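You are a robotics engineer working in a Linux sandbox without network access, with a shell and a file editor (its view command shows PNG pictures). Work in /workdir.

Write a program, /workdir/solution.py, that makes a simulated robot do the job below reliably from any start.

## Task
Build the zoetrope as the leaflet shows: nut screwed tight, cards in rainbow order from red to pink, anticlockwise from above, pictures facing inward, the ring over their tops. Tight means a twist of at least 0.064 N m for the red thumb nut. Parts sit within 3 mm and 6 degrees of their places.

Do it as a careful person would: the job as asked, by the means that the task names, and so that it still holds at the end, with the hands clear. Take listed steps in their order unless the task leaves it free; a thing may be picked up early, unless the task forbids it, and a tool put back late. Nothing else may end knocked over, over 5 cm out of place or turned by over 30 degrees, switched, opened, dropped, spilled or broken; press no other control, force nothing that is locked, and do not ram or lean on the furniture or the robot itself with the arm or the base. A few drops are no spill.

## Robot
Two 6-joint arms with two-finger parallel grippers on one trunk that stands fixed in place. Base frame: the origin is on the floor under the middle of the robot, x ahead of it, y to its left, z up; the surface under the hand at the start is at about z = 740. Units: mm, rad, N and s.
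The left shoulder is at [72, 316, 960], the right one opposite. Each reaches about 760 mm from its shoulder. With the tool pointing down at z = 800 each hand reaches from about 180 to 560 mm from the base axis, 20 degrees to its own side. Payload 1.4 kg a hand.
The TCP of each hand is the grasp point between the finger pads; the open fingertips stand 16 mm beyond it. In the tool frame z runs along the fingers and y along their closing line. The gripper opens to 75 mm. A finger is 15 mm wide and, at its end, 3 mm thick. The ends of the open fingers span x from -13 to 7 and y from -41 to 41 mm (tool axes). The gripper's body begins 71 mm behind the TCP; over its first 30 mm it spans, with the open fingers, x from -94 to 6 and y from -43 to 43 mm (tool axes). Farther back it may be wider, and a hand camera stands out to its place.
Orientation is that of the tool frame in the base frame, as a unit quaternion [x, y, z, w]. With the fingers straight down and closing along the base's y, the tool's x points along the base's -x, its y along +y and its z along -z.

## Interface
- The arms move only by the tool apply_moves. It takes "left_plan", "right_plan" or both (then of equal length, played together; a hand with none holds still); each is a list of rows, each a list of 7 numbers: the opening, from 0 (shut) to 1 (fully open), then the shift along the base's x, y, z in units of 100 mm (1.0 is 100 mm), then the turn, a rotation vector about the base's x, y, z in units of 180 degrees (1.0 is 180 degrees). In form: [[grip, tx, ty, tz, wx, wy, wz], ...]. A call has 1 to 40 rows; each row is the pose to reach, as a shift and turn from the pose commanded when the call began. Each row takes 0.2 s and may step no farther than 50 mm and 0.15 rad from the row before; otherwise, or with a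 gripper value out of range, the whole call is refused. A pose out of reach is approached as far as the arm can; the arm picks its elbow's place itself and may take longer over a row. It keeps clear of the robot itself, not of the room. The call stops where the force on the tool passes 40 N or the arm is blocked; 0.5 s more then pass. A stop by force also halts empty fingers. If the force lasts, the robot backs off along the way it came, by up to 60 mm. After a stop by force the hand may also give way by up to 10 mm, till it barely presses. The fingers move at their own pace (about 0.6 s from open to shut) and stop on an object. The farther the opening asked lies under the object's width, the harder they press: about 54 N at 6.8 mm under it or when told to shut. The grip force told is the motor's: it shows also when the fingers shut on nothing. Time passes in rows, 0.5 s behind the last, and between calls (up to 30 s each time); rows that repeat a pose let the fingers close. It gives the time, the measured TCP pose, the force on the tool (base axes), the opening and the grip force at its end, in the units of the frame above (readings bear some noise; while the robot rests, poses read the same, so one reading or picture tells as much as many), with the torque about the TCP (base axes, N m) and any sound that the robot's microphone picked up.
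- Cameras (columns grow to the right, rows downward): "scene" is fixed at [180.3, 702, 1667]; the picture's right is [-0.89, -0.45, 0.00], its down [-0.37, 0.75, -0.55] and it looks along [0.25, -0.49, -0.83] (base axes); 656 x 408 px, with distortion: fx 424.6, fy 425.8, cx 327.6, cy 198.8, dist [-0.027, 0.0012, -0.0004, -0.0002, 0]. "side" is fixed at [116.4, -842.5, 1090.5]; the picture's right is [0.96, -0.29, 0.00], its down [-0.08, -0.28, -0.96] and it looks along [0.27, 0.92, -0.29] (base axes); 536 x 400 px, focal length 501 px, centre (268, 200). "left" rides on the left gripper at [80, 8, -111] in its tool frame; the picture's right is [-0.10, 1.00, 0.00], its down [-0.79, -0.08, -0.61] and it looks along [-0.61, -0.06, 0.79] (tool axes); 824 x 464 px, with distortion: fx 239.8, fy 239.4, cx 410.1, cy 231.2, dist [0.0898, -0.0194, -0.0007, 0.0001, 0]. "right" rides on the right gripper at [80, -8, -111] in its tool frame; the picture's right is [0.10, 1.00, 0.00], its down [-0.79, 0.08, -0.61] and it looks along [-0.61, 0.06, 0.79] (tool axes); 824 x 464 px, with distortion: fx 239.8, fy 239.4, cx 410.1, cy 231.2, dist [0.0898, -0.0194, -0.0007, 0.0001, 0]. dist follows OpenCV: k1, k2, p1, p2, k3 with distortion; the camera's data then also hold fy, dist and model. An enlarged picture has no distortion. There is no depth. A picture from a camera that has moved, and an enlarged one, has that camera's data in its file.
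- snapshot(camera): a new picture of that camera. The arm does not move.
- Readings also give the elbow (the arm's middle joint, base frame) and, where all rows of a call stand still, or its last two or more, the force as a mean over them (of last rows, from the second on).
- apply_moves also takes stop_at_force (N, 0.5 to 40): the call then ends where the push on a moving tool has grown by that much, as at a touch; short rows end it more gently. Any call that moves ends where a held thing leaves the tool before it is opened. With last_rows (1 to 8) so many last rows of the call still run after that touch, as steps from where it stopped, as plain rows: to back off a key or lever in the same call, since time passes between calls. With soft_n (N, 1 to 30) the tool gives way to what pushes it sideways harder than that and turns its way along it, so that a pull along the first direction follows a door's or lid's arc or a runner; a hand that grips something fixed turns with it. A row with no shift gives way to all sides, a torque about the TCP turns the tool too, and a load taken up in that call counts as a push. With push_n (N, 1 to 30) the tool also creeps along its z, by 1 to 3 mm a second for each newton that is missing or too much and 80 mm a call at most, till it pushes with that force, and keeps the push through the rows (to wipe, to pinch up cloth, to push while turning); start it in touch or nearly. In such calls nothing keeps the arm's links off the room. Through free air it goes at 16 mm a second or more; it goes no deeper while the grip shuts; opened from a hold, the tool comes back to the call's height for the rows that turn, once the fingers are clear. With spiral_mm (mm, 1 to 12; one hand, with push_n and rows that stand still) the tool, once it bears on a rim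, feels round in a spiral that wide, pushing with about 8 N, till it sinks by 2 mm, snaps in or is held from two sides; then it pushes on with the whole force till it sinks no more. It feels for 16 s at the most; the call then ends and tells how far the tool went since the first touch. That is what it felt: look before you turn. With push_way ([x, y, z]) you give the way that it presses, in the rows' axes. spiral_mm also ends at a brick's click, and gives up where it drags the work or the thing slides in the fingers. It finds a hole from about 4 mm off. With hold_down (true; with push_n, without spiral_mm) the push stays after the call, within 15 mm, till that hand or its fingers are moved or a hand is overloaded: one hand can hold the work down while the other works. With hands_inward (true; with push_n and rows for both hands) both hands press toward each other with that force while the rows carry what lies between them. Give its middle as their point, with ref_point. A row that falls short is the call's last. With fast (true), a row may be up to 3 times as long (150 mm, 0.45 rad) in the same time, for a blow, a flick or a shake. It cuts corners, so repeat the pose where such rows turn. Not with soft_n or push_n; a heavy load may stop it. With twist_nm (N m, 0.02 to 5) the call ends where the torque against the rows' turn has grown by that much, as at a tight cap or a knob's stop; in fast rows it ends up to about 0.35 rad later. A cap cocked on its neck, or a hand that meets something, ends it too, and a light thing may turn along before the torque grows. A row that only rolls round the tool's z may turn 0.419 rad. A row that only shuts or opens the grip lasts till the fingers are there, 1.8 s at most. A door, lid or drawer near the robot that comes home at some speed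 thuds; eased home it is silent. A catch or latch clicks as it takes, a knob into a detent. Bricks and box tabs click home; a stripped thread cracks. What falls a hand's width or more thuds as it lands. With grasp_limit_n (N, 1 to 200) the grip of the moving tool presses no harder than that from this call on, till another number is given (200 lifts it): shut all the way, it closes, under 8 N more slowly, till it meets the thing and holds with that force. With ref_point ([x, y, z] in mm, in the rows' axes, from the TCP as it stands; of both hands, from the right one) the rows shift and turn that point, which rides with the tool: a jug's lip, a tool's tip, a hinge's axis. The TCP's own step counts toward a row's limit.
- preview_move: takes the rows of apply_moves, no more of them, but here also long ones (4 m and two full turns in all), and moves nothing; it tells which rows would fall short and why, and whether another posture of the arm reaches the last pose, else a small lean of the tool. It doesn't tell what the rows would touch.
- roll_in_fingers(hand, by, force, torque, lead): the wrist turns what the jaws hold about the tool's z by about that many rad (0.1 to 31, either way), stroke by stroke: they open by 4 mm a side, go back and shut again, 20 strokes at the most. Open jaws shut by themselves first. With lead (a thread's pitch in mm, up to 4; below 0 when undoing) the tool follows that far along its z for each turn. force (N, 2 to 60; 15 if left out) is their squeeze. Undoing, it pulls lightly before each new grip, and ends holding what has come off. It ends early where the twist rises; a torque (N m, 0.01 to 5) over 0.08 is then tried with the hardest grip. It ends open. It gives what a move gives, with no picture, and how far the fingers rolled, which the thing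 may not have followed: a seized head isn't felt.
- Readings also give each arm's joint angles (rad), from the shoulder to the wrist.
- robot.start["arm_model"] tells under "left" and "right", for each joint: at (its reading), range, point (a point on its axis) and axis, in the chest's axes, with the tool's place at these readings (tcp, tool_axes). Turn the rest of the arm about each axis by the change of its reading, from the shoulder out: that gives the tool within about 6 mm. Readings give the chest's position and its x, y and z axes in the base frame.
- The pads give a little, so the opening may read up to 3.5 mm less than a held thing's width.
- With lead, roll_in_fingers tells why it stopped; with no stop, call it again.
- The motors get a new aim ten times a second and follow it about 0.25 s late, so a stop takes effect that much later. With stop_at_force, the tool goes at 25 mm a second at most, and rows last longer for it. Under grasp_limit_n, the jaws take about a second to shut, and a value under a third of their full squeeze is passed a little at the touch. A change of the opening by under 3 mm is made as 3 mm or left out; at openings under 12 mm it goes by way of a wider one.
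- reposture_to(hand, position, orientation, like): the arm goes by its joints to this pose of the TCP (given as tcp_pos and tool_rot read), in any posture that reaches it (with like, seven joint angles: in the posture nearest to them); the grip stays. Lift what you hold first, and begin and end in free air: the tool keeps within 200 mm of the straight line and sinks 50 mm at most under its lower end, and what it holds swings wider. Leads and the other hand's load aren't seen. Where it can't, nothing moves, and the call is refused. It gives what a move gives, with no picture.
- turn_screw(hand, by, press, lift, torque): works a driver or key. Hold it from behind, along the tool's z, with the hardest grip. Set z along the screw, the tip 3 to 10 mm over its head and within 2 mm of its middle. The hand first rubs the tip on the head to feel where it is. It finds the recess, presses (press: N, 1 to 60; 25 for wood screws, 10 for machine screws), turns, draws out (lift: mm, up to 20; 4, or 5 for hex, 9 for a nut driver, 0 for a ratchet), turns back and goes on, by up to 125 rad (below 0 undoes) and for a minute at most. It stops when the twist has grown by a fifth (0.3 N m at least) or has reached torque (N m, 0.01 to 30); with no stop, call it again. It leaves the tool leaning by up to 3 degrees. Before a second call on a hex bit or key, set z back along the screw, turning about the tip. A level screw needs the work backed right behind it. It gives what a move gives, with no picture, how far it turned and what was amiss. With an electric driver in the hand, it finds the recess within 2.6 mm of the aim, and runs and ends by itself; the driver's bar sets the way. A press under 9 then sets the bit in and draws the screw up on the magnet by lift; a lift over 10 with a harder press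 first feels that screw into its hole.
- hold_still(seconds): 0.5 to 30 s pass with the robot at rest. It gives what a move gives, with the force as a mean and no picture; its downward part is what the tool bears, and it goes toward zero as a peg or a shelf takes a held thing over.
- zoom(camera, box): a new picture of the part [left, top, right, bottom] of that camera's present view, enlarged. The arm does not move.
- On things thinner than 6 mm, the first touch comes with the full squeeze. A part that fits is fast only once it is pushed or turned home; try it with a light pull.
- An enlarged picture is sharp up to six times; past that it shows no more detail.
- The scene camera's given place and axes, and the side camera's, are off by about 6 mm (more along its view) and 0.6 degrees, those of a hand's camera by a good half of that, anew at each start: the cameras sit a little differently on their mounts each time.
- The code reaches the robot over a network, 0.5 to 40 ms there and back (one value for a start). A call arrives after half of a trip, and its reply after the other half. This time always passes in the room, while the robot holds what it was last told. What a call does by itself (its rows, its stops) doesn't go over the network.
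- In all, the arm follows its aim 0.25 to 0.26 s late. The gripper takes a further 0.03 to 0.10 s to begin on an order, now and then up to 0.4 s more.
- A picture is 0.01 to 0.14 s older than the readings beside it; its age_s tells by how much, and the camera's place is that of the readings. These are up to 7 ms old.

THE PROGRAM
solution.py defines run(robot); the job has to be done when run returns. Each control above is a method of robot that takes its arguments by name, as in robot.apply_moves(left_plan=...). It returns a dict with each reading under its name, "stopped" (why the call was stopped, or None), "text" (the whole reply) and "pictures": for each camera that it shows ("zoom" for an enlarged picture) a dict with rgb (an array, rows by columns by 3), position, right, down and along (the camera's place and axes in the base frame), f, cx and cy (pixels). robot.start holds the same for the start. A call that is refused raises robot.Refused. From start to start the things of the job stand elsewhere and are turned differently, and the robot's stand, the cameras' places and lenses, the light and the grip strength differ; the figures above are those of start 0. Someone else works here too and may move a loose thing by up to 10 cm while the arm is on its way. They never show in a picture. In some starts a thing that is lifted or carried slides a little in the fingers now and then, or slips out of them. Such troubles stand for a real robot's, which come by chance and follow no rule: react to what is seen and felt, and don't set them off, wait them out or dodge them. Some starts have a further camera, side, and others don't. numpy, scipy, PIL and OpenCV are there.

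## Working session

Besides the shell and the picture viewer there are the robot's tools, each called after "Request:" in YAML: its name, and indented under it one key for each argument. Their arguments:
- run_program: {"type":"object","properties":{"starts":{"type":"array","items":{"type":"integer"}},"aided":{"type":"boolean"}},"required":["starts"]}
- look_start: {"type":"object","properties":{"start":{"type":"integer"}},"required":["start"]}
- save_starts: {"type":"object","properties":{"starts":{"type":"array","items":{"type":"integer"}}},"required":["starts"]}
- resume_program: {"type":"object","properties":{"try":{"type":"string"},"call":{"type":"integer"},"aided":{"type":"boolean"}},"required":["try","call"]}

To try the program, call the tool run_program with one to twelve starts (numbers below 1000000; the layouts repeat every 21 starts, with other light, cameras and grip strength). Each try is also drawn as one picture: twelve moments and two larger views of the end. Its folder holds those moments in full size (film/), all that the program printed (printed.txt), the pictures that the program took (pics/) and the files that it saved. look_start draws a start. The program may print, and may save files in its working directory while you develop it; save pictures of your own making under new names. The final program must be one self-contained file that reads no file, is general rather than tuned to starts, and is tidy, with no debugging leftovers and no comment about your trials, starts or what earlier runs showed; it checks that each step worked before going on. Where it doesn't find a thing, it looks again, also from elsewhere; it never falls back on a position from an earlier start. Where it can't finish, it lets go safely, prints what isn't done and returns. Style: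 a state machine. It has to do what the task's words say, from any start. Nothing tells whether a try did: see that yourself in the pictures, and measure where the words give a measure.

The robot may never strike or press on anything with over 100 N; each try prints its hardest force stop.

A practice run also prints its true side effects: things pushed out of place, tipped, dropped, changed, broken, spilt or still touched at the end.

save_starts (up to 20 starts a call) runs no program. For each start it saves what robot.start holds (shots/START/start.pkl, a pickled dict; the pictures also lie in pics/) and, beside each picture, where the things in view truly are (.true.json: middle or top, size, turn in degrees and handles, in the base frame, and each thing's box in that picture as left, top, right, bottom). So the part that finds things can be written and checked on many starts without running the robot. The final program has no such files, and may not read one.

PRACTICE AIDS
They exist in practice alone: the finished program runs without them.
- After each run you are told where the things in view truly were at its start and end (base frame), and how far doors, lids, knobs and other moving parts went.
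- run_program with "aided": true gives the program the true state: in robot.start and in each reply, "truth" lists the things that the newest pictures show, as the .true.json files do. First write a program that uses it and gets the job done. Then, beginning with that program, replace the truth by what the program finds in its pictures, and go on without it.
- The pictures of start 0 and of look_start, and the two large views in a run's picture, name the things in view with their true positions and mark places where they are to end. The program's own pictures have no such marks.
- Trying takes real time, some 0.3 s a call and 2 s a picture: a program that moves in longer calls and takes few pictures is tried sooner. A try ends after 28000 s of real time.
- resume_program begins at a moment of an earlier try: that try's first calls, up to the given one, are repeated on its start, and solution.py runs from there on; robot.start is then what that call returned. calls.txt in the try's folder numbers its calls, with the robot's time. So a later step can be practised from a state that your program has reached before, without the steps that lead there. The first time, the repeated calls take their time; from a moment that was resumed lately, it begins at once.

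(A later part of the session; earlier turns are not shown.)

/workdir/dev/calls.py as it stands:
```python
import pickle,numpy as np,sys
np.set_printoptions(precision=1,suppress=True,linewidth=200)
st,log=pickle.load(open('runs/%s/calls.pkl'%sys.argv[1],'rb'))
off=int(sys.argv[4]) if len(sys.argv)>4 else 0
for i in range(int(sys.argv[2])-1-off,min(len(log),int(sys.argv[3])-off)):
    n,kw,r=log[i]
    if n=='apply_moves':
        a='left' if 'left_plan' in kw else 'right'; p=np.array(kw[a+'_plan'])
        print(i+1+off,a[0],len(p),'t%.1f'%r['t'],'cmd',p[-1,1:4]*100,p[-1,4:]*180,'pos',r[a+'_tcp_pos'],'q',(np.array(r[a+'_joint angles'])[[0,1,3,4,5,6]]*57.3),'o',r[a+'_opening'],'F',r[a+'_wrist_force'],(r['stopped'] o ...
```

Request:
run_program:
  starts: [88,70,116,101,86,96]

```text
start 88: the program ran to its end; ended at 962 s after 742 calls; force stops 0; side effects: none; picture: runs/051_start88/film.png
truly, at the start (base frame, mm): spindle stand middle [499.0, 79.0, 797.0], turned -165.0 degrees; brass collar middle [412.0, -41.0, 746.0], turned 136.0 degrees; brass collar middle [380.0, 177.0, 746.0], turned -74.0 degrees; slotted turntable middle [650.0, -125.0, 760.0], turned -89.0 degrees; red picture card middle [406.0, 253.0, 788.0], turned 86.0 degrees; orange picture card middle [595.0, 299.0, 788.0], turned 89.0 degrees; yellow picture card middle [416.0, 385.0, 788.0], turned 86.0 degrees; green picture card middle [598.0, 431.0, 788.0], turned 89.0 degrees; teal picture card middle [594.0, 233.0, 788.0], turned 89.0 degrees; blue picture card middle [421.0, 450.0, 788.0], turned 86.0 degrees; purple picture card middle [597.0, 365.0, 788.0], turned 89.0 degrees; pink picture card middle [411.0, 319.0, 788.0], turned 86.0 degrees; black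 rim ring middle [445.0, -344.0, 748.0], turned 65.0 degrees; red thumb nut middle [515.0, -67.0, 747.0], turned 57.0 degrees; card rack middle [415.0, 352.0, 749.0], turned -94.0 degrees
truly, at the end (base frame, mm): spindle stand middle [409.0, 92.0, 797.0], turned 169.0 degrees; brass collar middle [409.0, 92.0, 838.0], turned 174.0 degrees; brass collar middle [409.0, 92.0, 786.0], turned -62.0 degrees; slotted turntable middle [409.0, 92.0, 812.0], turned -31.0 degrees; red picture card middle [467.0, 58.0, 838.0], turned 59.0 degrees; orange picture card middle [475.0, 109.0, 838.0], turned 104.0 degrees; yellow picture card middle [444.0, 151.0, 838.0], turned 149.0 degrees; green picture card middle [393.0, 158.0, 838.0], turned -166.0 degrees; teal picture card middle [351.0, 128.0, 838.0], turned -120.0 degrees; blue picture card middle [344.0, 76.0, 838.0], turned -76.0 degrees; purple picture card middle [375.0, 35.0, 838.0], turned -31.0 degrees; pink picture card middle [426.0, 27.0, 838.0], turned 14.0 degrees; black rim ring middle [411.0, 93.0, 877.0], turned 39.0 degrees; red thumb nut middle [409.0, 92.0, 852.0], turned -146.0 degrees; card rack middle [415.0, 352.0, 749.0], turned -94.0 degrees; card rack middle [585.0, 332.0, 749.0], turned -91.0 degrees
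The zoetrope is built.

start 70: the program ran to its end; ended at 1026 s after 751 calls; force stops 0; side effects: none; picture: runs/051_start70/film.png
truly, at the start (base frame, mm): spindle stand middle [496.0, 147.0, 797.0], turned -180.0 degrees; brass collar middle [460.0, 301.0, 746.0], turned 131.0 degrees; brass collar middle [632.0, -70.0, 746.0], turned -106.0 degrees; slotted turntable middle [673.0, 116.0, 760.0], turned -173.0 degrees; red picture card middle [405.0, 385.0, 788.0], turned 85.0 degrees; orange picture card middle [580.0, 464.0, 788.0], turned 118.0 degrees; yellow picture card middle [418.0, 516.0, 788.0], turned 85.0 degrees; green picture card middle [519.0, 581.0, 788.0], turned 118.0 degrees; teal picture card middle [610.0, 405.0, 788.0], turned 118.0 degrees; blue picture card middle [424.0, 582.0, 788.0], turned 85.0 degrees; purple picture card middle [549.0, 522.0, 788.0], turned 118.0 degrees; pink picture card middle [412.0, 450.0, 788.0], turned 85.0 degrees; black rim ring middle [473.0, -270.0, 748.0], turned 90.0 degrees; red thumb nut middle [520.0, 38.0, 747.0], turned 53.0 degrees; card rack middle [416.0, 483.0, 749.0], turned -95.0 degrees
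truly, at the end (base frame, mm): spindle stand middle [407.0, 77.0, 797.0], turned 145.0 degrees; brass collar middle [407.0, 78.0, 838.0], turned 30.0 degrees; slotted turntable middle [407.0, 78.0, 812.0], turned -75.0 degrees; red picture card middle [343.0, 60.0, 838.0], turned -75.0 degrees; orange picture card middle [374.0, 20.0, 838.0], turned -30.0 degrees; yellow picture card middle [425.0, 13.0, 838.0], turned 15.0 degrees; green picture card middle [466.0, 44.0, 838.0], turned 60.0 degrees; teal picture card middle [472.0, 96.0, 838.0], turned 105.0 degrees; blue picture card middle [440.0, 136.0, 838.0], turned 150.0 degrees; purple picture card middle [389.0, 143.0, 838.0], turned -165.0 degrees; pink picture card middle [348.0, 112.0, 838.0], turned -120.0 degrees; black rim ring middle [408.0, 79.0, 877.0], turned 75.0 degrees; red thumb nut middle [407.0, 77.0, 852.0], turned 29.0 degrees; card rack middle [415.0, 483.0, 749.0], turned -95.0 degrees; card rack middle [558.0, 488.0, 749.0], turned -70.0 degrees; easel head bar middle [555.0, -745.0, 747.0], turned 0.0 degrees
The zoetrope is built.

start 116: the program ran to its end; ended at 1099 s after 753 calls; force stops 0; side effects: none; picture: runs/051_start116/film.png
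truly, at the start (base frame, mm): spindle stand middle [472.0, 174.0, 797.0], turned -88.0 degrees; brass collar middle [530.0, 41.0, 746.0], turned 34.0 degrees; brass collar middle [585.0, 222.0, 746.0], turned -10.0 degrees; slotted turntable middle [709.0, 27.0, 760.0], turned -10.0 degrees; red picture card middle [460.0, 295.0, 788.0], turned 92.0 degrees; orange picture card middle [699.0, 243.0, 788.0], turned 111.0 degrees; yellow picture card middle [454.0, 427.0, 788.0], turned 92.0 degrees; green picture card middle [651.0, 366.0, 788.0], turned 111.0 degrees; teal picture card middle [722.0, 181.0, 788.0], turned 111.0 degrees; blue picture card middle [451.0, 493.0, 788.0], turned 92.0 degrees; purple picture card middle [675.0, 305.0, 788.0], turned 111.0 degrees; pink picture card middle [457.0, 361.0, 788.0], turned 92.0 degrees; black rim ring middle [510.0, -320.0, 748.0], turned -170.0 degrees; red thumb nut middle [743.0, -104.0, 747.0], turned 170.0 degrees; card rack middle [457.0, 394.0, 749.0], turned -88.0 degrees
truly, at the end (base frame, mm): spindle stand middle [459.0, 149.0, 797.0], turned -117.0 degrees; brass collar middle [459.0, 148.0, 786.0], turned 18.0 degrees; brass collar middle [460.0, 148.0, 838.0], turned 28.0 degrees; slotted turntable middle [459.0, 148.0, 812.0], turned 25.0 degrees; red picture card middle [523.0, 124.0, 838.0], turned 70.0 degrees; orange picture card middle [521.0, 177.0, 838.0], turned 115.0 degrees; yellow picture card middle [483.0, 212.0, 838.0], turned 159.0 degrees; green picture card middle [431.0, 209.0, 838.0], turned -155.0 degrees; teal picture card middle [396.0, 171.0, 838.0], turned -110.0 degrees; blue picture card middle [399.0, 120.0, 838.0], turned -65.0 degrees; purple picture card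 middle [435.0, 84.0, 838.0], turned -20.0 degrees; pink picture card middle [487.0, 86.0, 838.0], turned 25.0 degrees; black rim ring middle [461.0, 147.0, 877.0], turned 122.0 degrees; red thumb nut middle [459.0, 149.0, 852.0], turned -14.0 degrees; card rack middle [456.0, 394.0, 749.0], turned -88.0 degrees
The zoetrope is built.

start 101: the program ran to its end; ended at 985 s after 665 calls; force stops 0; side effects: none; picture: runs/051_start101/film.png
truly, at the start (base frame, mm): spindle stand middle [518.0, 119.0, 797.0], turned -153.0 degrees; brass collar middle [447.0, -5.0, 746.0], turned 65.0 degrees; brass collar middle [649.0, 140.0, 746.0], turned 12.0 degrees; slotted turntable middle [614.0, -61.0, 760.0], turned -90.0 degrees; red picture card middle [451.0, 383.0, 788.0], turned 97.0 degrees; orange picture card middle [665.0, 433.0, 788.0], turned 116.0 degrees; yellow picture card middle [436.0, 514.0, 788.0], turned 97.0 degrees; green picture card middle [608.0, 552.0, 788.0], turned 116.0 degrees; teal picture card middle [693.0, 373.0, 788.0], turned 116.0 degrees; blue picture card middle [428.0, 580.0, 788.0], turned 97.0 degrees; purple picture card middle [636.0, 492.0, 788.0], turned 116.0 degrees; pink picture card middle [443.0, 449.0, 788.0], turned 97.0 degrees; black rim ring middle [536.0, -299.0, 748.0], turned 36.0 degrees; red thumb nut middle [385.0, 22.0, 747.0], turned -151.0 degrees; card rack middle [441.0, 482.0, 749.0], turned -83.0 degrees
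truly, at the end (base frame, mm): spindle stand middle [411.0, 127.0, 797.0], turned -173.0 degrees; brass collar middle [412.0, 126.0, 838.0], turned 102.0 degrees; slotted turntable middle [412.0, 127.0, 812.0], turned 21.0 degrees; red picture card middle [349.0, 154.0, 838.0], turned -114.0 degrees; orange picture card middle [348.0, 102.0, 838.0], turned -69.0 degrees; yellow picture card middle [384.0, 65.0, 838.0], turned -24.0 degrees; green picture card middle [436.0, 63.0, 838.0], turned 21.0 degrees; teal picture card middle [474.0, 99.0, 838.0], turned 66.0 degrees; blue picture card middle [475.0, 151.0, 838.0], turned 111.0 degrees; purple picture card middle [439.0, 189.0, 838.0], turned 156.0 degrees; pink picture card middle [387.0, 190.0, 838.0], turned -159.0 degrees; black rim ring middle [412.0, 125.0, 877.0], turned -15.0 degrees; red thumb nut middle [411.0, 127.0, 852.0], turned -53.0 degrees; card rack middle [439.0, 482.0, 749.0], turned -83.0 degrees; easel head bar middle [555.0, -745.0, 747.0], turned 0.0 degrees; rinsing cup middle [625.0, -660.0, 765.0], turned -90.0 degrees
The zoetrope is built.

start 86: the program ran to its end; ended at 787 s after 592 calls; force stops 0; side effects: zo purple on the floor; picture: runs/051_start86/film.png
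truly, at the start (base frame, mm): spindle stand middle [543.0, 139.0, 797.0], turned -139.0 degrees; brass collar middle [462.0, 300.0, 746.0], turned 103.0 degrees; brass collar middle [326.0, 187.0, 746.0], turned 147.0 degrees; slotted turntable middle [517.0, -122.0, 760.0], turned -99.0 degrees; red picture card middle [316.0, 268.0, 788.0], turned 96.0 degrees; orange picture card middle [585.0, 361.0, 788.0], turned 94.0 degrees; yellow picture card middle [302.0, 400.0, 788.0], turned 96.0 degrees; green picture card middle [576.0, 493.0, 788.0], turned 94.0 degrees; teal picture card middle [590.0, 296.0, 788.0], turned 94.0 degrees; blue picture card middle [294.0, 465.0, 788.0], turned 96.0 degrees; purple picture card middle [581.0, 427.0, 788.0], turned 94.0 degrees; pink picture card middle [309.0, 334.0, 788.0], turned 96.0 degrees; black rim ring middle [397.0, -369.0, 748.0], turned 84.0 degrees; red thumb nut middle [384.0, 130.0, 747.0], turned 161.0 degrees; card rack middle [307.0, 367.0, 749.0], turned -84.0 degrees
truly, at the end (base frame, mm): spindle stand middle [380.0, 30.0, 797.0], turned -173.0 degrees; brass collar middle [381.0, 31.0, 838.0], turned 70.0 degrees; brass collar middle [380.0, 30.0, 786.0], turned 120.0 degrees; slotted turntable middle [381.0, 31.0, 812.0], turned -69.0 degrees; red picture card middle [316.0, 268.0, 788.0], turned 97.0 degrees; orange picture card middle [565.0, 359.0, 788.0], turned 93.0 degrees; yellow picture card middle [445.0, 56.0, 838.0], turned 111.0 degrees; green picture card middle [408.0, 94.0, 838.0], turned 156.0 degrees; teal picture card middle [356.0, 93.0, 838.0], turned -159.0 degrees; blue picture card middle [318.0, 58.0, 838.0], turned -113.0 degrees; purple picture card middle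 [308.0, 94.0, 1.0], turned -50.0 degrees; pink picture card middle [309.0, 334.0, 788.0], turned 97.0 degrees; black rim ring middle [397.0, -369.0, 748.0], turned 84.0 degrees; red thumb nut middle [380.0, 30.0, 852.0], turned 77.0 degrees; card rack middle [306.0, 367.0, 749.0], turned -83.0 degrees; rinsing cup middle [525.0, -710.0, 765.0], turned -90.0 degrees
check_part: the purple card is not on its seat
take_card: the purple card is not in its slot
take_card: the purple card is not in its slot
take_card: the purple card is not in its slot
take_card: the purple card is not in its slot
take_card: the purple card is not in its slot
take_card: the purple card is not in its slot
take_card: the purple card is not in its slot
Not done: the step 'take_card' and those after it.

start 96: the program ran to its end; ended at 901 s after 650 calls; force stops 0; side effects: none; picture: runs/051_start96/film.png
truly, at the start (base frame, mm): spindle stand middle [612.0, 108.0, 797.0], turned 161.0 degrees; brass collar middle [629.0, -25.0, 746.0], turned 27.0 degrees; brass collar middle [388.0, 151.0, 746.0], turned 166.0 degrees; slotted turntable middle [444.0, -164.0, 760.0], turned -178.0 degrees; red picture card middle [427.0, 283.0, 788.0], turned 108.0 degrees; orange picture card middle [563.0, 329.0, 788.0], turned 81.0 degrees; yellow picture card middle [385.0, 409.0, 788.0], turned 108.0 degrees; green picture card middle [582.0, 460.0, 788.0], turned 81.0 degrees; teal picture card middle [553.0, 264.0, 788.0], turned 81.0 degrees; blue picture card middle [364.0, 471.0, 788.0], turned 108.0 degrees; purple picture card middle [572.0, 395.0, 788.0], turned 81.0 degrees; pink picture card middle [406.0, 346.0, 788.0], turned 108.0 degrees; black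 rim ring middle [389.0, -375.0, 748.0], turned 153.0 degrees; red thumb nut middle [491.0, 112.0, 747.0], turned 169.0 degrees; card rack middle [397.0, 378.0, 749.0], turned -72.0 degrees; card rack middle [569.0, 362.0, 749.0], turned -99.0 degrees
truly, at the end (base frame, mm): spindle stand middle [367.0, 53.0, 797.0], turned -2.0 degrees; brass collar middle [367.0, 54.0, 838.0], turned -57.0 degrees; brass collar middle [367.0, 54.0, 786.0], turned 1.0 degrees; slotted turntable middle [367.0, 54.0, 812.0], turned 107.0 degrees; red picture card middle [399.0, 114.0, 838.0], turned 152.0 degrees; orange picture card middle [347.0, 119.0, 838.0], turned -163.0 degrees; yellow picture card middle [307.0, 86.0, 838.0], turned -118.0 degrees; green picture card middle [301.0, 35.0, 838.0], turned -73.0 degrees; teal picture card middle [334.0, -6.0, 838.0], turned -28.0 degrees; blue picture card middle [386.0, -11.0, 838.0], turned 17.0 degrees; purple picture card middle [426.0, 22.0, 838.0], turned 62.0 degrees; pink picture card middle [432.0, 73.0, 838.0], turned 107.0 degrees; black rim ring middle [366.0, 55.0, 877.0], turned 174.0 degrees; red thumb nut middle [367.0, 53.0, 852.0], turned -2.0 degrees; card rack middle [397.0, 378.0, 749.0], turned -71.0 degrees; card rack middle [546.0, 365.0, 749.0], turned -100.0 degrees
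The zoetrope is built.
```

```bash
cd /workdir; grep -n "purple" runs/051_start86/trace.txt | head -40; awk '/pick\(left purple/{f=1} f{print; n++} n>60{exit}' runs/051_start86/trace.txt | cut -c1-200
```

```text
18:    purple card [570.98 425.72 745.  ]
365: [503 t=663] pick(left purple card tilt24 lean0)
367:   [507] fit standing_card purple step [ 0.04 -0.11 -0.27] [-3.71  0.09  0.14] share 0.95
369:   [519] fit look_at_load purple step [ 0.16 -0.27 -1.94] [ 0.48 -0.36  0.03] share 0.97
372: [521 t=696] aim_card(purple card, 0)
373:   [523] fit look_at_load purple step [ 0.24 -0.24 -1.91] [0.74 2.5  0.03] share 0.95
377:   [526] fit look_at_load purple step [-0.24 -0.25  1.67] [ 0.49 -2.62 -0.  ] share 0.95
381:   [529] fit look_at_load purple step [ 0.35 -0.23 -2.16] [0.71 3.17 0.02] share 0.89
385:   [532] fit look_at_load purple step [ 0.41 -0.28 -2.6 ] [1.17 4.2  0.03] share 0.90
389:   [535] fit look_at_load purple step [-3.3  -0.09  0.73] [1.56 2.05 0.03] share 0.71
393:   [538] fit look_at_load purple step [-0.07 -0.07  0.57] [ 1.52 -1.04 -0.02] share 0.93
409:   [548] fit standing_card purple step [-0.02 -0.09 -2.53] [ 0.08 -0.    0.17] share 0.03
412:check_part: the purple card is not on its seat
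416:   [555] fit standing_card purple step [0.2  0.69 7.27] [ 1.28  0.11 -0.52] share 0.07
418:   [558] fit standing_card purple step [ 4.2  -1.65 -1.63] [ 1.12 -0.12  1.22] share 0.56
420: [558 t=730] pick(left purple card tilt24 lean0)
422:   [562] fit standing_card purple step [-6.65 -0.48 -1.2 ] [-1.64 -0.28 -0.46] share 0.36
424:take_card: the purple card is not in its slot
431: [571 t=758] pick(left purple card tilt24 lean0)
433:   [576] fit standing_card purple step [ 2.15 -0.4   0.4 ] [-1.97  0.1  -0.38] share 0.30
435:take_card: the purple card is not in its slot
437: [576 t=766] pick(left purple card tilt24 lean0)
439:   [579] fit standing_card purple step [ 1.72 -0.51  0.32] [-1.96  0.06 -0.8 ] share 0.33
441:take_card: the purple card is not in its slot
443: [579 t=769] pick(left purple card tilt24 lean0)
445:   [582] fit standing_card purple step [ 5.91 -0.91  1.09] [-2.06  0.25 -1.24] share 0.34
447:take_card: the purple card is not in its slot
449: [582 t=772] pick(left purple card tilt24 lean0)
451:   [585] fit standing_card purple step [-1.9  -0.59 -0.35] [-2.02 -0.09 -0.93] share 0.34
453:take_card: the purple card is not in its slot
455: [585 t=776] pick(left purple card tilt24 lean0)
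457:   [588] fit standing_card purple step [-3.5  -0.54 -0.64] [-2.07 -0.15 -0.57] share 0.39
459:take_card: the purple card is not in its slot
461: [588 t=778] pick(left purple card tilt24 lean0)
463:   [591] fit standing_card purple step [-7.92 -0.47 -1.47] [-2.03 -0.34 -0.58] share 0.38
465:take_card: the purple card is not in its slot
 [503 t=663] pick(left purple card tilt24 lean0)
   [506] fit look rack step [-0.38 -0.37  1.  ] [-0.01 -0.14 -0.12] share 1.00 at [550.59 390.98 741.  ]
   [507] fit standing_card purple step [ 0.04 -0.11 -0.27] [-3.71  0.09  0.14] share 0.95
== checkpoint 516 t=684 next: insert_card (cpu 1)
   [519] fit look_at_load purple step [ 0.16 -0.27 -1.94] [ 0.48 -0.36  0.03] share 0.97
   [520] fit look turntable step [-0.33 -1.99  1.1 ] [ 0.01  0.   -0.  ] share 1.00 at [360.24  32.41 793.1 ]
   [520] fit slots share 1.00 at [360.51  32.36 792.71] yaw -27.4
 [521 t=696] aim_card(purple card, 0)
   [523] fit look_at_load purple step [ 0.24 -0.24 -1.91] [0.74 2.5  0.03] share 0.95
   [524] fit look turntable step [-0.24  0.85  0.5 ] [-0.08  0.11 -0.  ] share 1.00 at [360.69  33.38 792.5 ]
   [524] fit slots share 1.00 at [361.14  32.77 791.79] yaw -27.5
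  [524] card_corners -> [-22.25  -0.41   3.01  23.52  -0.53   7.62] lag [-1.09  1.29  0.31]
   [526] fit look_at_load purple step [-0.24 -0.25  1.67] [ 0.49 -2.62 -0.  ] share 0.95
   [527] fit look turntable step [-0.44  0.91  1.79] [-0.04  0.1  -0.  ] share 1.00 at [361.02  33.84 793.79]
   [527] fit slots share 1.00 at [361.4   33.21 793.04] yaw -27.3
  [527] card_corners -> [-18.26  -0.69   1.34  27.01  -0.75   9.51] lag [-0.94  1.58 -1.89]
   [529] fit look_at_load purple step [ 0.35 -0.23 -2.16] [0.71 3.17 0.02] share 0.89
   [530] fit look turntable step [-1.12 -1.88  1.12] [-0.01 -0.05 -0.  ] share 0.94 at [359.51  32.14 793.12]
   [530] fit slots share 1.00 at [359.87  31.67 792.46] yaw -27.5
  [530] card_corners -> [-23.32   2.17   3.65  22.48   2.15   7.88] lag [-0.75  1.   -1.07]
   [532] fit look_at_load purple step [ 0.41 -0.28 -2.6 ] [1.17 4.2  0.03] share 0.90
   [533] fit look turntable step [0.2  2.31 1.48] [-0.13 -0.01 -0.  ] share 0.94 at [361.15  33.71 793.48]
   [533] fit slots share 1.00 at [361.64  33.24 792.86] yaw -27.5
  [533] card_corners -> [-25.63  -1.29   0.84  20.3   -1.33   3.35] lag [-0.62  1.74 -1.88]
   [535] fit look_at_load purple step [-3.3  -0.09  0.73] [1.56 2.05 0.03] share 0.71
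   [536] fit look turntable step [-1.24 -0.45  1.65] [0.02 0.05 0.  ] share 1.00 at [360.22  33.35 793.65]
   [536] fit slots share 1.00 at [360.15  33.51 793.38] yaw -26.8
  [536] card_corners -> [-25.89   1.15   4.22  19.83   0.42   9.23] lag [-1.47  1.05 -1.54]
   [538] fit look_at_load purple step [-0.07 -0.07  0.57] [ 1.52 -1.04 -0.02] share 0.93
   [539] fit look turntable step [ 0.69 -1.41  1.4 ] [-0.01 -0.04 -0.  ] share 1.00 at [360.13  32.01 793.4 ]
   [539] fit slots share 1.00 at [360.36  32.3  793.13] yaw -27.3
  [539] card_corners -> [-20.33   1.6    4.27  25.13   2.14  11.31] lag [-0.29  1.57 -1.42]
  [539] aim_card -> True lag [-0.29  1.57 -1.42]
  [539] card_corners -> [-20.33   1.6    4.27  25.13   2.14  11.31] lag [-0.29  1.57 -1.42]
   [542] fit look turntable step [-0.34  0.19  1.05] [ 0.29 -0.08  0.  ] share 1.00 at [360.19  32.64 793.05]
   [542] fit slots share 1.00 at [361.28  32.18 792.22] yaw -28.4
  [542] card_corners -> [-25.61  -0.02  -9.1   20.38  -0.56  -8.39] lag [ 0.49  0.86 -0.16]
  [542] enter_slot -> True lag [ 0.49  0.86 -0.16]
== checkpoint 542 t=708 next: seat_card (cpu 3)
  [543] card_corners -> [-15.06   1.29 -12.83  30.9    2.66 -11.37] lag [ 3.33 -4.42  7.68]
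   [call 546 apply_moves] heard: thud, thud
== checkpoint 546 t=715 next: check_part (cpu 0)
   [547] fit look turntable step [4.57 0.09 2.03] [-0.08  0.02 -0.  ] share 0.95 at [365.52  30.43 794.03]
   [547] fit slots share 0.94 at [365.42  30.54 793.88] yaw -23.6
   [548] fit standing_card purple step [-0.02 -0.09 -2.53] [ 0.08 -0.    0.17] share 0.03
  [548] take_in -> False lag [-0.63  0.63 -1.33]
!! TROUBLE at call 548
check_part: the purple card is not on its seat
== checkpoint 550 t=718 next: find_part (cpu 0)
   [554] fit look turntable step [-0.53 -1.62  2.79] [ 0.    0.07 -0.  ] share 1.00 at [364.23  29.34 794.79]
   [554] fit slots share 1.00 at [364.32  29.34 794.44] yaw -24.0
   [555] fit standing_card purple step [0.2  0.69 7.27] [ 1.28  0.11 -0.52] share 0.07
  [555] take_in -> False lag [-0.92  0.28 -0.99]
   [558] fit standing_card purple step [ 4.2  -1.65 -1.63] [ 1.12 -0.12  1.22] share 0.56
== checkpoint 558 t=730 next: take_card (cpu 3)
 [558 t=730] pick(left purple card tilt24 lean0)
   [561] fit look rack step [-0.98 -0.33  0.83] [ 0.   -0.19 -0.27] share 1.00 at [550.97 390.02 740.83]
   [562] fit standing_card purple step [-6.65 -0.48 -1.2 ] [-1.64 -0.28 -0.46] share 0.36
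!! TROUBLE at call 562
take_card: the purple card is not in its slot
 [562 t=739] find_again(turntable)
```

```bash
cd /workdir && for s in 88 70 116 101 96; do echo == $s; grep -n "push(\|haul(\|TROUBLE\|^[a-z_]*: " runs/051_start$s/trace.txt | cut -c1-160; awk '/ push\(/{f=1} f{print; n++} n>5{exit}' runs/051_start$s/trace.txt | cut -c1-200; done; cat tmp/v.py
```

```text
== 88
177: [302 t=447] haul(left orange card tilt0 lean12, pose)
515: [637 t=850] push(left, rack, bend1 tilt20 play8 aside0)
 [637 t=850] push(left, rack, bend1 tilt20 play8 aside0)
   [641] fit look rack step [-0.29 -2.5  -1.71] [ 0.34  0.06 -0.05] share 0.72 at [553.64 322.91 738.29]
   [646] fit look rack step [-0.14  0.74 -1.15] [0.36 0.03 0.32] share 0.77 at [597.31 320.25 738.85]
== checkpoint 646 t=866 next: fit_ring (cpu 1)
 [646 t=866] pick(right ring tilt0 lean0)
   [651] fit look ring step [ 1.47  0.68 -0.25] [-0.2   0.03 -0.  ] share 1.00 at [ 437.75 -354.25  739.75]
== 70
190: [330 t=495] haul(left orange card tilt0 lean12, pose)
484: [645 t=913] push(left, rack, bend9 tilt20 play8 aside0)
 [645 t=913] push(left, rack, bend9 tilt20 play8 aside0)
   [649] fit look rack step [ 2.83 -3.56 -2.36] [0.34 0.04 0.16] share 0.80 at [531.79 471.32 737.64]
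   [654] fit look rack step [-2.18 -2.29 -1.72] [ 0.36 -0.02 -0.47] share 0.78 at [565.1  478.78 738.28]
== checkpoint 654 t=928 next: fit_ring (cpu 1)
 [654 t=928] pick(right ring tilt0 lean0)
   [659] fit look ring step [1.05 0.44 1.18] [-0.21  0.12 -0.  ] share 1.00 at [ 465.87 -280.37  741.18]
== 116
207: [357 t=549] haul(left purple card tilt0 lean36, pose)
524: [670 t=961] push(left, rack, bend0 tilt30 play8 aside10)
 [670 t=961] push(left, rack, bend0 tilt30 play8 aside10)
   [674] fit look rack step [-0.35 -5.11 -2.09] [0.38 0.18 0.1 ] share 0.86 at [573.47 288.39 737.91]
   [679] fit look rack step [-0.59 -3.46 -1.36] [ 0.45  0.16 -0.1 ] share 1.00 at [686.55 292.93 738.64]
== checkpoint 679 t=981 next: fit_ring (cpu 1)
 [679 t=981] bring(ring)
 [679 t=981] pick(right ring tilt0 lean0)
== 101
177: [302 t=441] haul(left purple card tilt24 lean32, pose)
445: [597 t=857] push(left, rack, bend21 tilt30 play8 aside0)
 [597 t=857] push(left, rack, bend21 tilt30 play8 aside0)
   [601] fit look rack step [ 1.3  -4.25 -1.8 ] [0.48 0.05 0.07] share 0.98 at [553.19 401.73 738.2 ]
   [606] fit look rack step [ 0.01 -3.76 -0.22] [0.46 0.04 0.56] share 1.00 at [666.23 427.55 739.78]
== checkpoint 606 t=876 next: fit_ring (cpu 1)
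 [606 t=876] bring(ring)
 [606 t=876] pick(right ring tilt0 lean0)
== 96
187: [316 t=472] haul(left orange card tilt0 lean4, pose)
import sys; sys.path.insert(0,'/workdir/dev')
from lite import *
R=Run(sys.argv[1]); ims=[]
for n in [int(x) for x in sys.argv[2].split(',')]:
    im=np.clip(cv2.imread(R.files[n])[...,::-1]*1.3,0,255).astype(np.uint8).copy(); cv2.putText(im,str(n),(5,25),0,0.9,(255,255,0),2); ims.append(im)
tile(ims,int(sys.argv[3]),size=(int(sys.argv[4]),int(sys.argv[4])))
```

```bash
cd /workdir && python3 tmp/v.py 051_start86 519,523,526,532,535,538,539,542,547 3 600; sed -n '/^def fit_card/,/^def /p;/^def card_outlines/,/^def /p' src/*.py; python3 dev/calls.py 051_start86 538 547
```

```text
def card_outlines(change):
    return lambda eye: [box_contour(CARD_SIZE, eye, (10, 3, 16), change, (1, 1))]


def drum(*profile):
def fit_card(picture, card, guesses, across, within, pivot):
    """The best fit of a card by its long edges and its corners.

    `across` is the spread of its shift across its plane and of its lean and turn, `within`
    that of its shift along its width and height and of its turn in its plane.
    """
    change, spread = card_change(card.colour), (1e-3, across[0], 1e-3, across[1], 1e-5, across[2])
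    in_plane = np.linalg.inv(firmness((within[0], 1e-3, within[1], 1e-5, within[2], 1e-5), pivot))

    def fitted(guess):
        pose = Fit(picture, guess, card_outlines(change), spread, 5, 0.005, pivot=pivot).pose
        pose = pose @ nudge(card_step(picture, pose, change, in_plane))
        return Fit(picture, pose, card_outlines(change), spread, 2, 0.005, pivot=pivot)

    return best_fit(map(fitted, guesses))
# ---------------------------------------------------------------- calibration

# How far a single view may stray from the calibrated arm.
VIEW_SPREAD = np.r_[[0.7] * 3, [0.15 * DEG] * 3]
ROUND_PARTS = {"stand": 1, "turntable": 1, "ring": 1, "nut": 1, "collar": 2}


class Adjustment:
    """Fits both arms' faults and the things' places on the table to many pictures at once."""

    def __init__(self, arms, pictures):
        self.arms, self.pictures = arms, pictures
        self.strays = np.zeros((len(pictures), 6))
        self.slopes = [self.fault_slopes(picture) for picture in pictures]

    @staticmethod
    def camera(picture, faults=None):
        return picture.arm.tool(picture.joints, faults) @ picture.arm.camera_in_tool(faults)

    def fault_slopes(self, picture):
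        back, size = inverse(self.camera(picture)), FAULT_SPREAD * 0.01
        moved = [back @ self.camera(picture, picture.arm.faults + change) for change in np.diag(size)]
        return np.array([difference(np.eye(4), pose) for pose in moved]).T / size

    def relocate(self):
        for picture, stray in zip(self.pictures, self.strays):
            picture.locate()
            picture.pose = picture.pose @ nudge(stray)

    def improve(self, things, sightings, tolerance):
        """One step of robust least squares on sightings given as (picture, thing, sighting)."""
        count = len(FAULT_SPREAD)
        spread = np.r_[np.tile(FAULT_SPREAD, 2), np.tile(VIEW_SPREAD, len(self.pictures)),
                       np.ravel([(100, 100, 0.1 if thing.name == "rack" else 1e-4) for thing in things])]
        state = np.r_[self.arms[0].faults, self.arms[1].faults, self.strays.ravel(), np.zeros(3 * len(things))]
        matrix, vector = np.diag(1 / spread ** 2), state / spread ** 2
        first_thing = 2 * count + self.strays.size
        for view, index, sighting in sightings:
            picture = self.pictures[view]
            in_camera = inverse(picture.pose) @ things[index].pose
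            a, b = sighting.normal_equations(in_camera, tolerance)
            by_camera = -into_frame(in_camera)
            slopes = np.c_[by_camera @ self.slopes[view], by_camera, np.eye(6)[:, [0, 1, 5]]]
            terms = np.r_[self.arms.index(picture.arm) * count + np.arange(count),
                          2 * count + 6 * view + np.arange(6), first_thing + 3 * index + np.arange(3)]
            matrix[np.ix_(terms, terms)] += slopes.T @ a @ slopes
            vector[terms] += slopes.T @ b
        state = state - np.linalg.solve(matrix, vector)
        self.arms[0].faults, self.arms[1].faults = state[:count], state[count:2 * count]
        self.strays = state[2 * count:first_thing].reshape(-1, 6)
        for thing, (x, y, yaw) in zip(things, state[first_thing:].reshape(-1, 3)):
            thing.pose = thing.pose @ upright(x, y, 0, yaw)
        self.relocate()

    def fit_edges(self, things, reaches):
        """Tells, for each thing, how many of its edge points were met."""
        for reach in reaches:
            sightings = []
            for (view, picture), (index, thing) in itertools.product(enumerate(self.pictures), enumerate(things)):
                sighting = Sighting.of_edges(picture, inverse(picture.pose) @ thing.pose, thing.kind.outlines, reach)
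                if len(sighting.points) >= max(6, 0.4 * sighting.expected):
                    sightings.append((view, index, sighting))
            for tolerance in (reach / 1.5, reach / 3):
                self.improve(things, sightings, tolerance)
        hits = np.zeros(len(things))
        for view, index, sighting in sightings:
            hits[index] += sighting.hits(inverse(self.pictures[view].pose) @ things[index].pose, 1.0)
        return hits


def clusters(spots, radius):
540 l 6 t704.9 cmd [ 0.  -0.1 -7.8] [0. 0. 0.] pos [303.0, 18.8, 906.7] q [ 42.3   0.5 129.5   9.7  69.1 -20.8] o 2.4 F [0.0, -0.2, 0.8] 
541 l 14 t708.3 cmd [  1.1  -6.6 -11.3] [ 8.1  2.7 -2.3] pos [305.1, 12.2, 895.4] q [ 44.2   7.6 120.4  20.   71.9 -23.4] o 2.4 F [-1.5, 2.6, 1.1] 
543 l 6 t710.4 cmd [  1.2  -3.2 -11.5] [0.8 0.1 1.4] pos [309.1, 3.9, 892.3] q [ 45.    8.7 120.4  17.2  73.3 -20.3] o 2.7 F [-4.0, 7.2, 16.3] 
544 l 1 t711.1 cmd [0. 0. 4.] [-0. -0. -0.] pos [309.2, 3.6, 893.6] q [ 45.1   8.7 120.   17.8  73.6 -20.3] o 2.7 F [-3.4, 6.2, 7.2] 
545 l 1 t712.9 cmd [0. 0. 0.] [0. 0. 0.] pos [310.0, 3.8, 895.4] q [ 45.    8.5 119.9  17.8  73.6 -19.9] o 16.5 F [1.4, -2.5, 0.5] 
546 l 8 t715.1 cmd [-3.1 18.6 41.3] [-1.5 -0.5  1.7] pos [302.0, 27.3, 928.1] q [ 43.1   1.2 119.8  25.6  72.9 -21.5] o 16.5 F [2.0, -2.5, 1.0] 
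```

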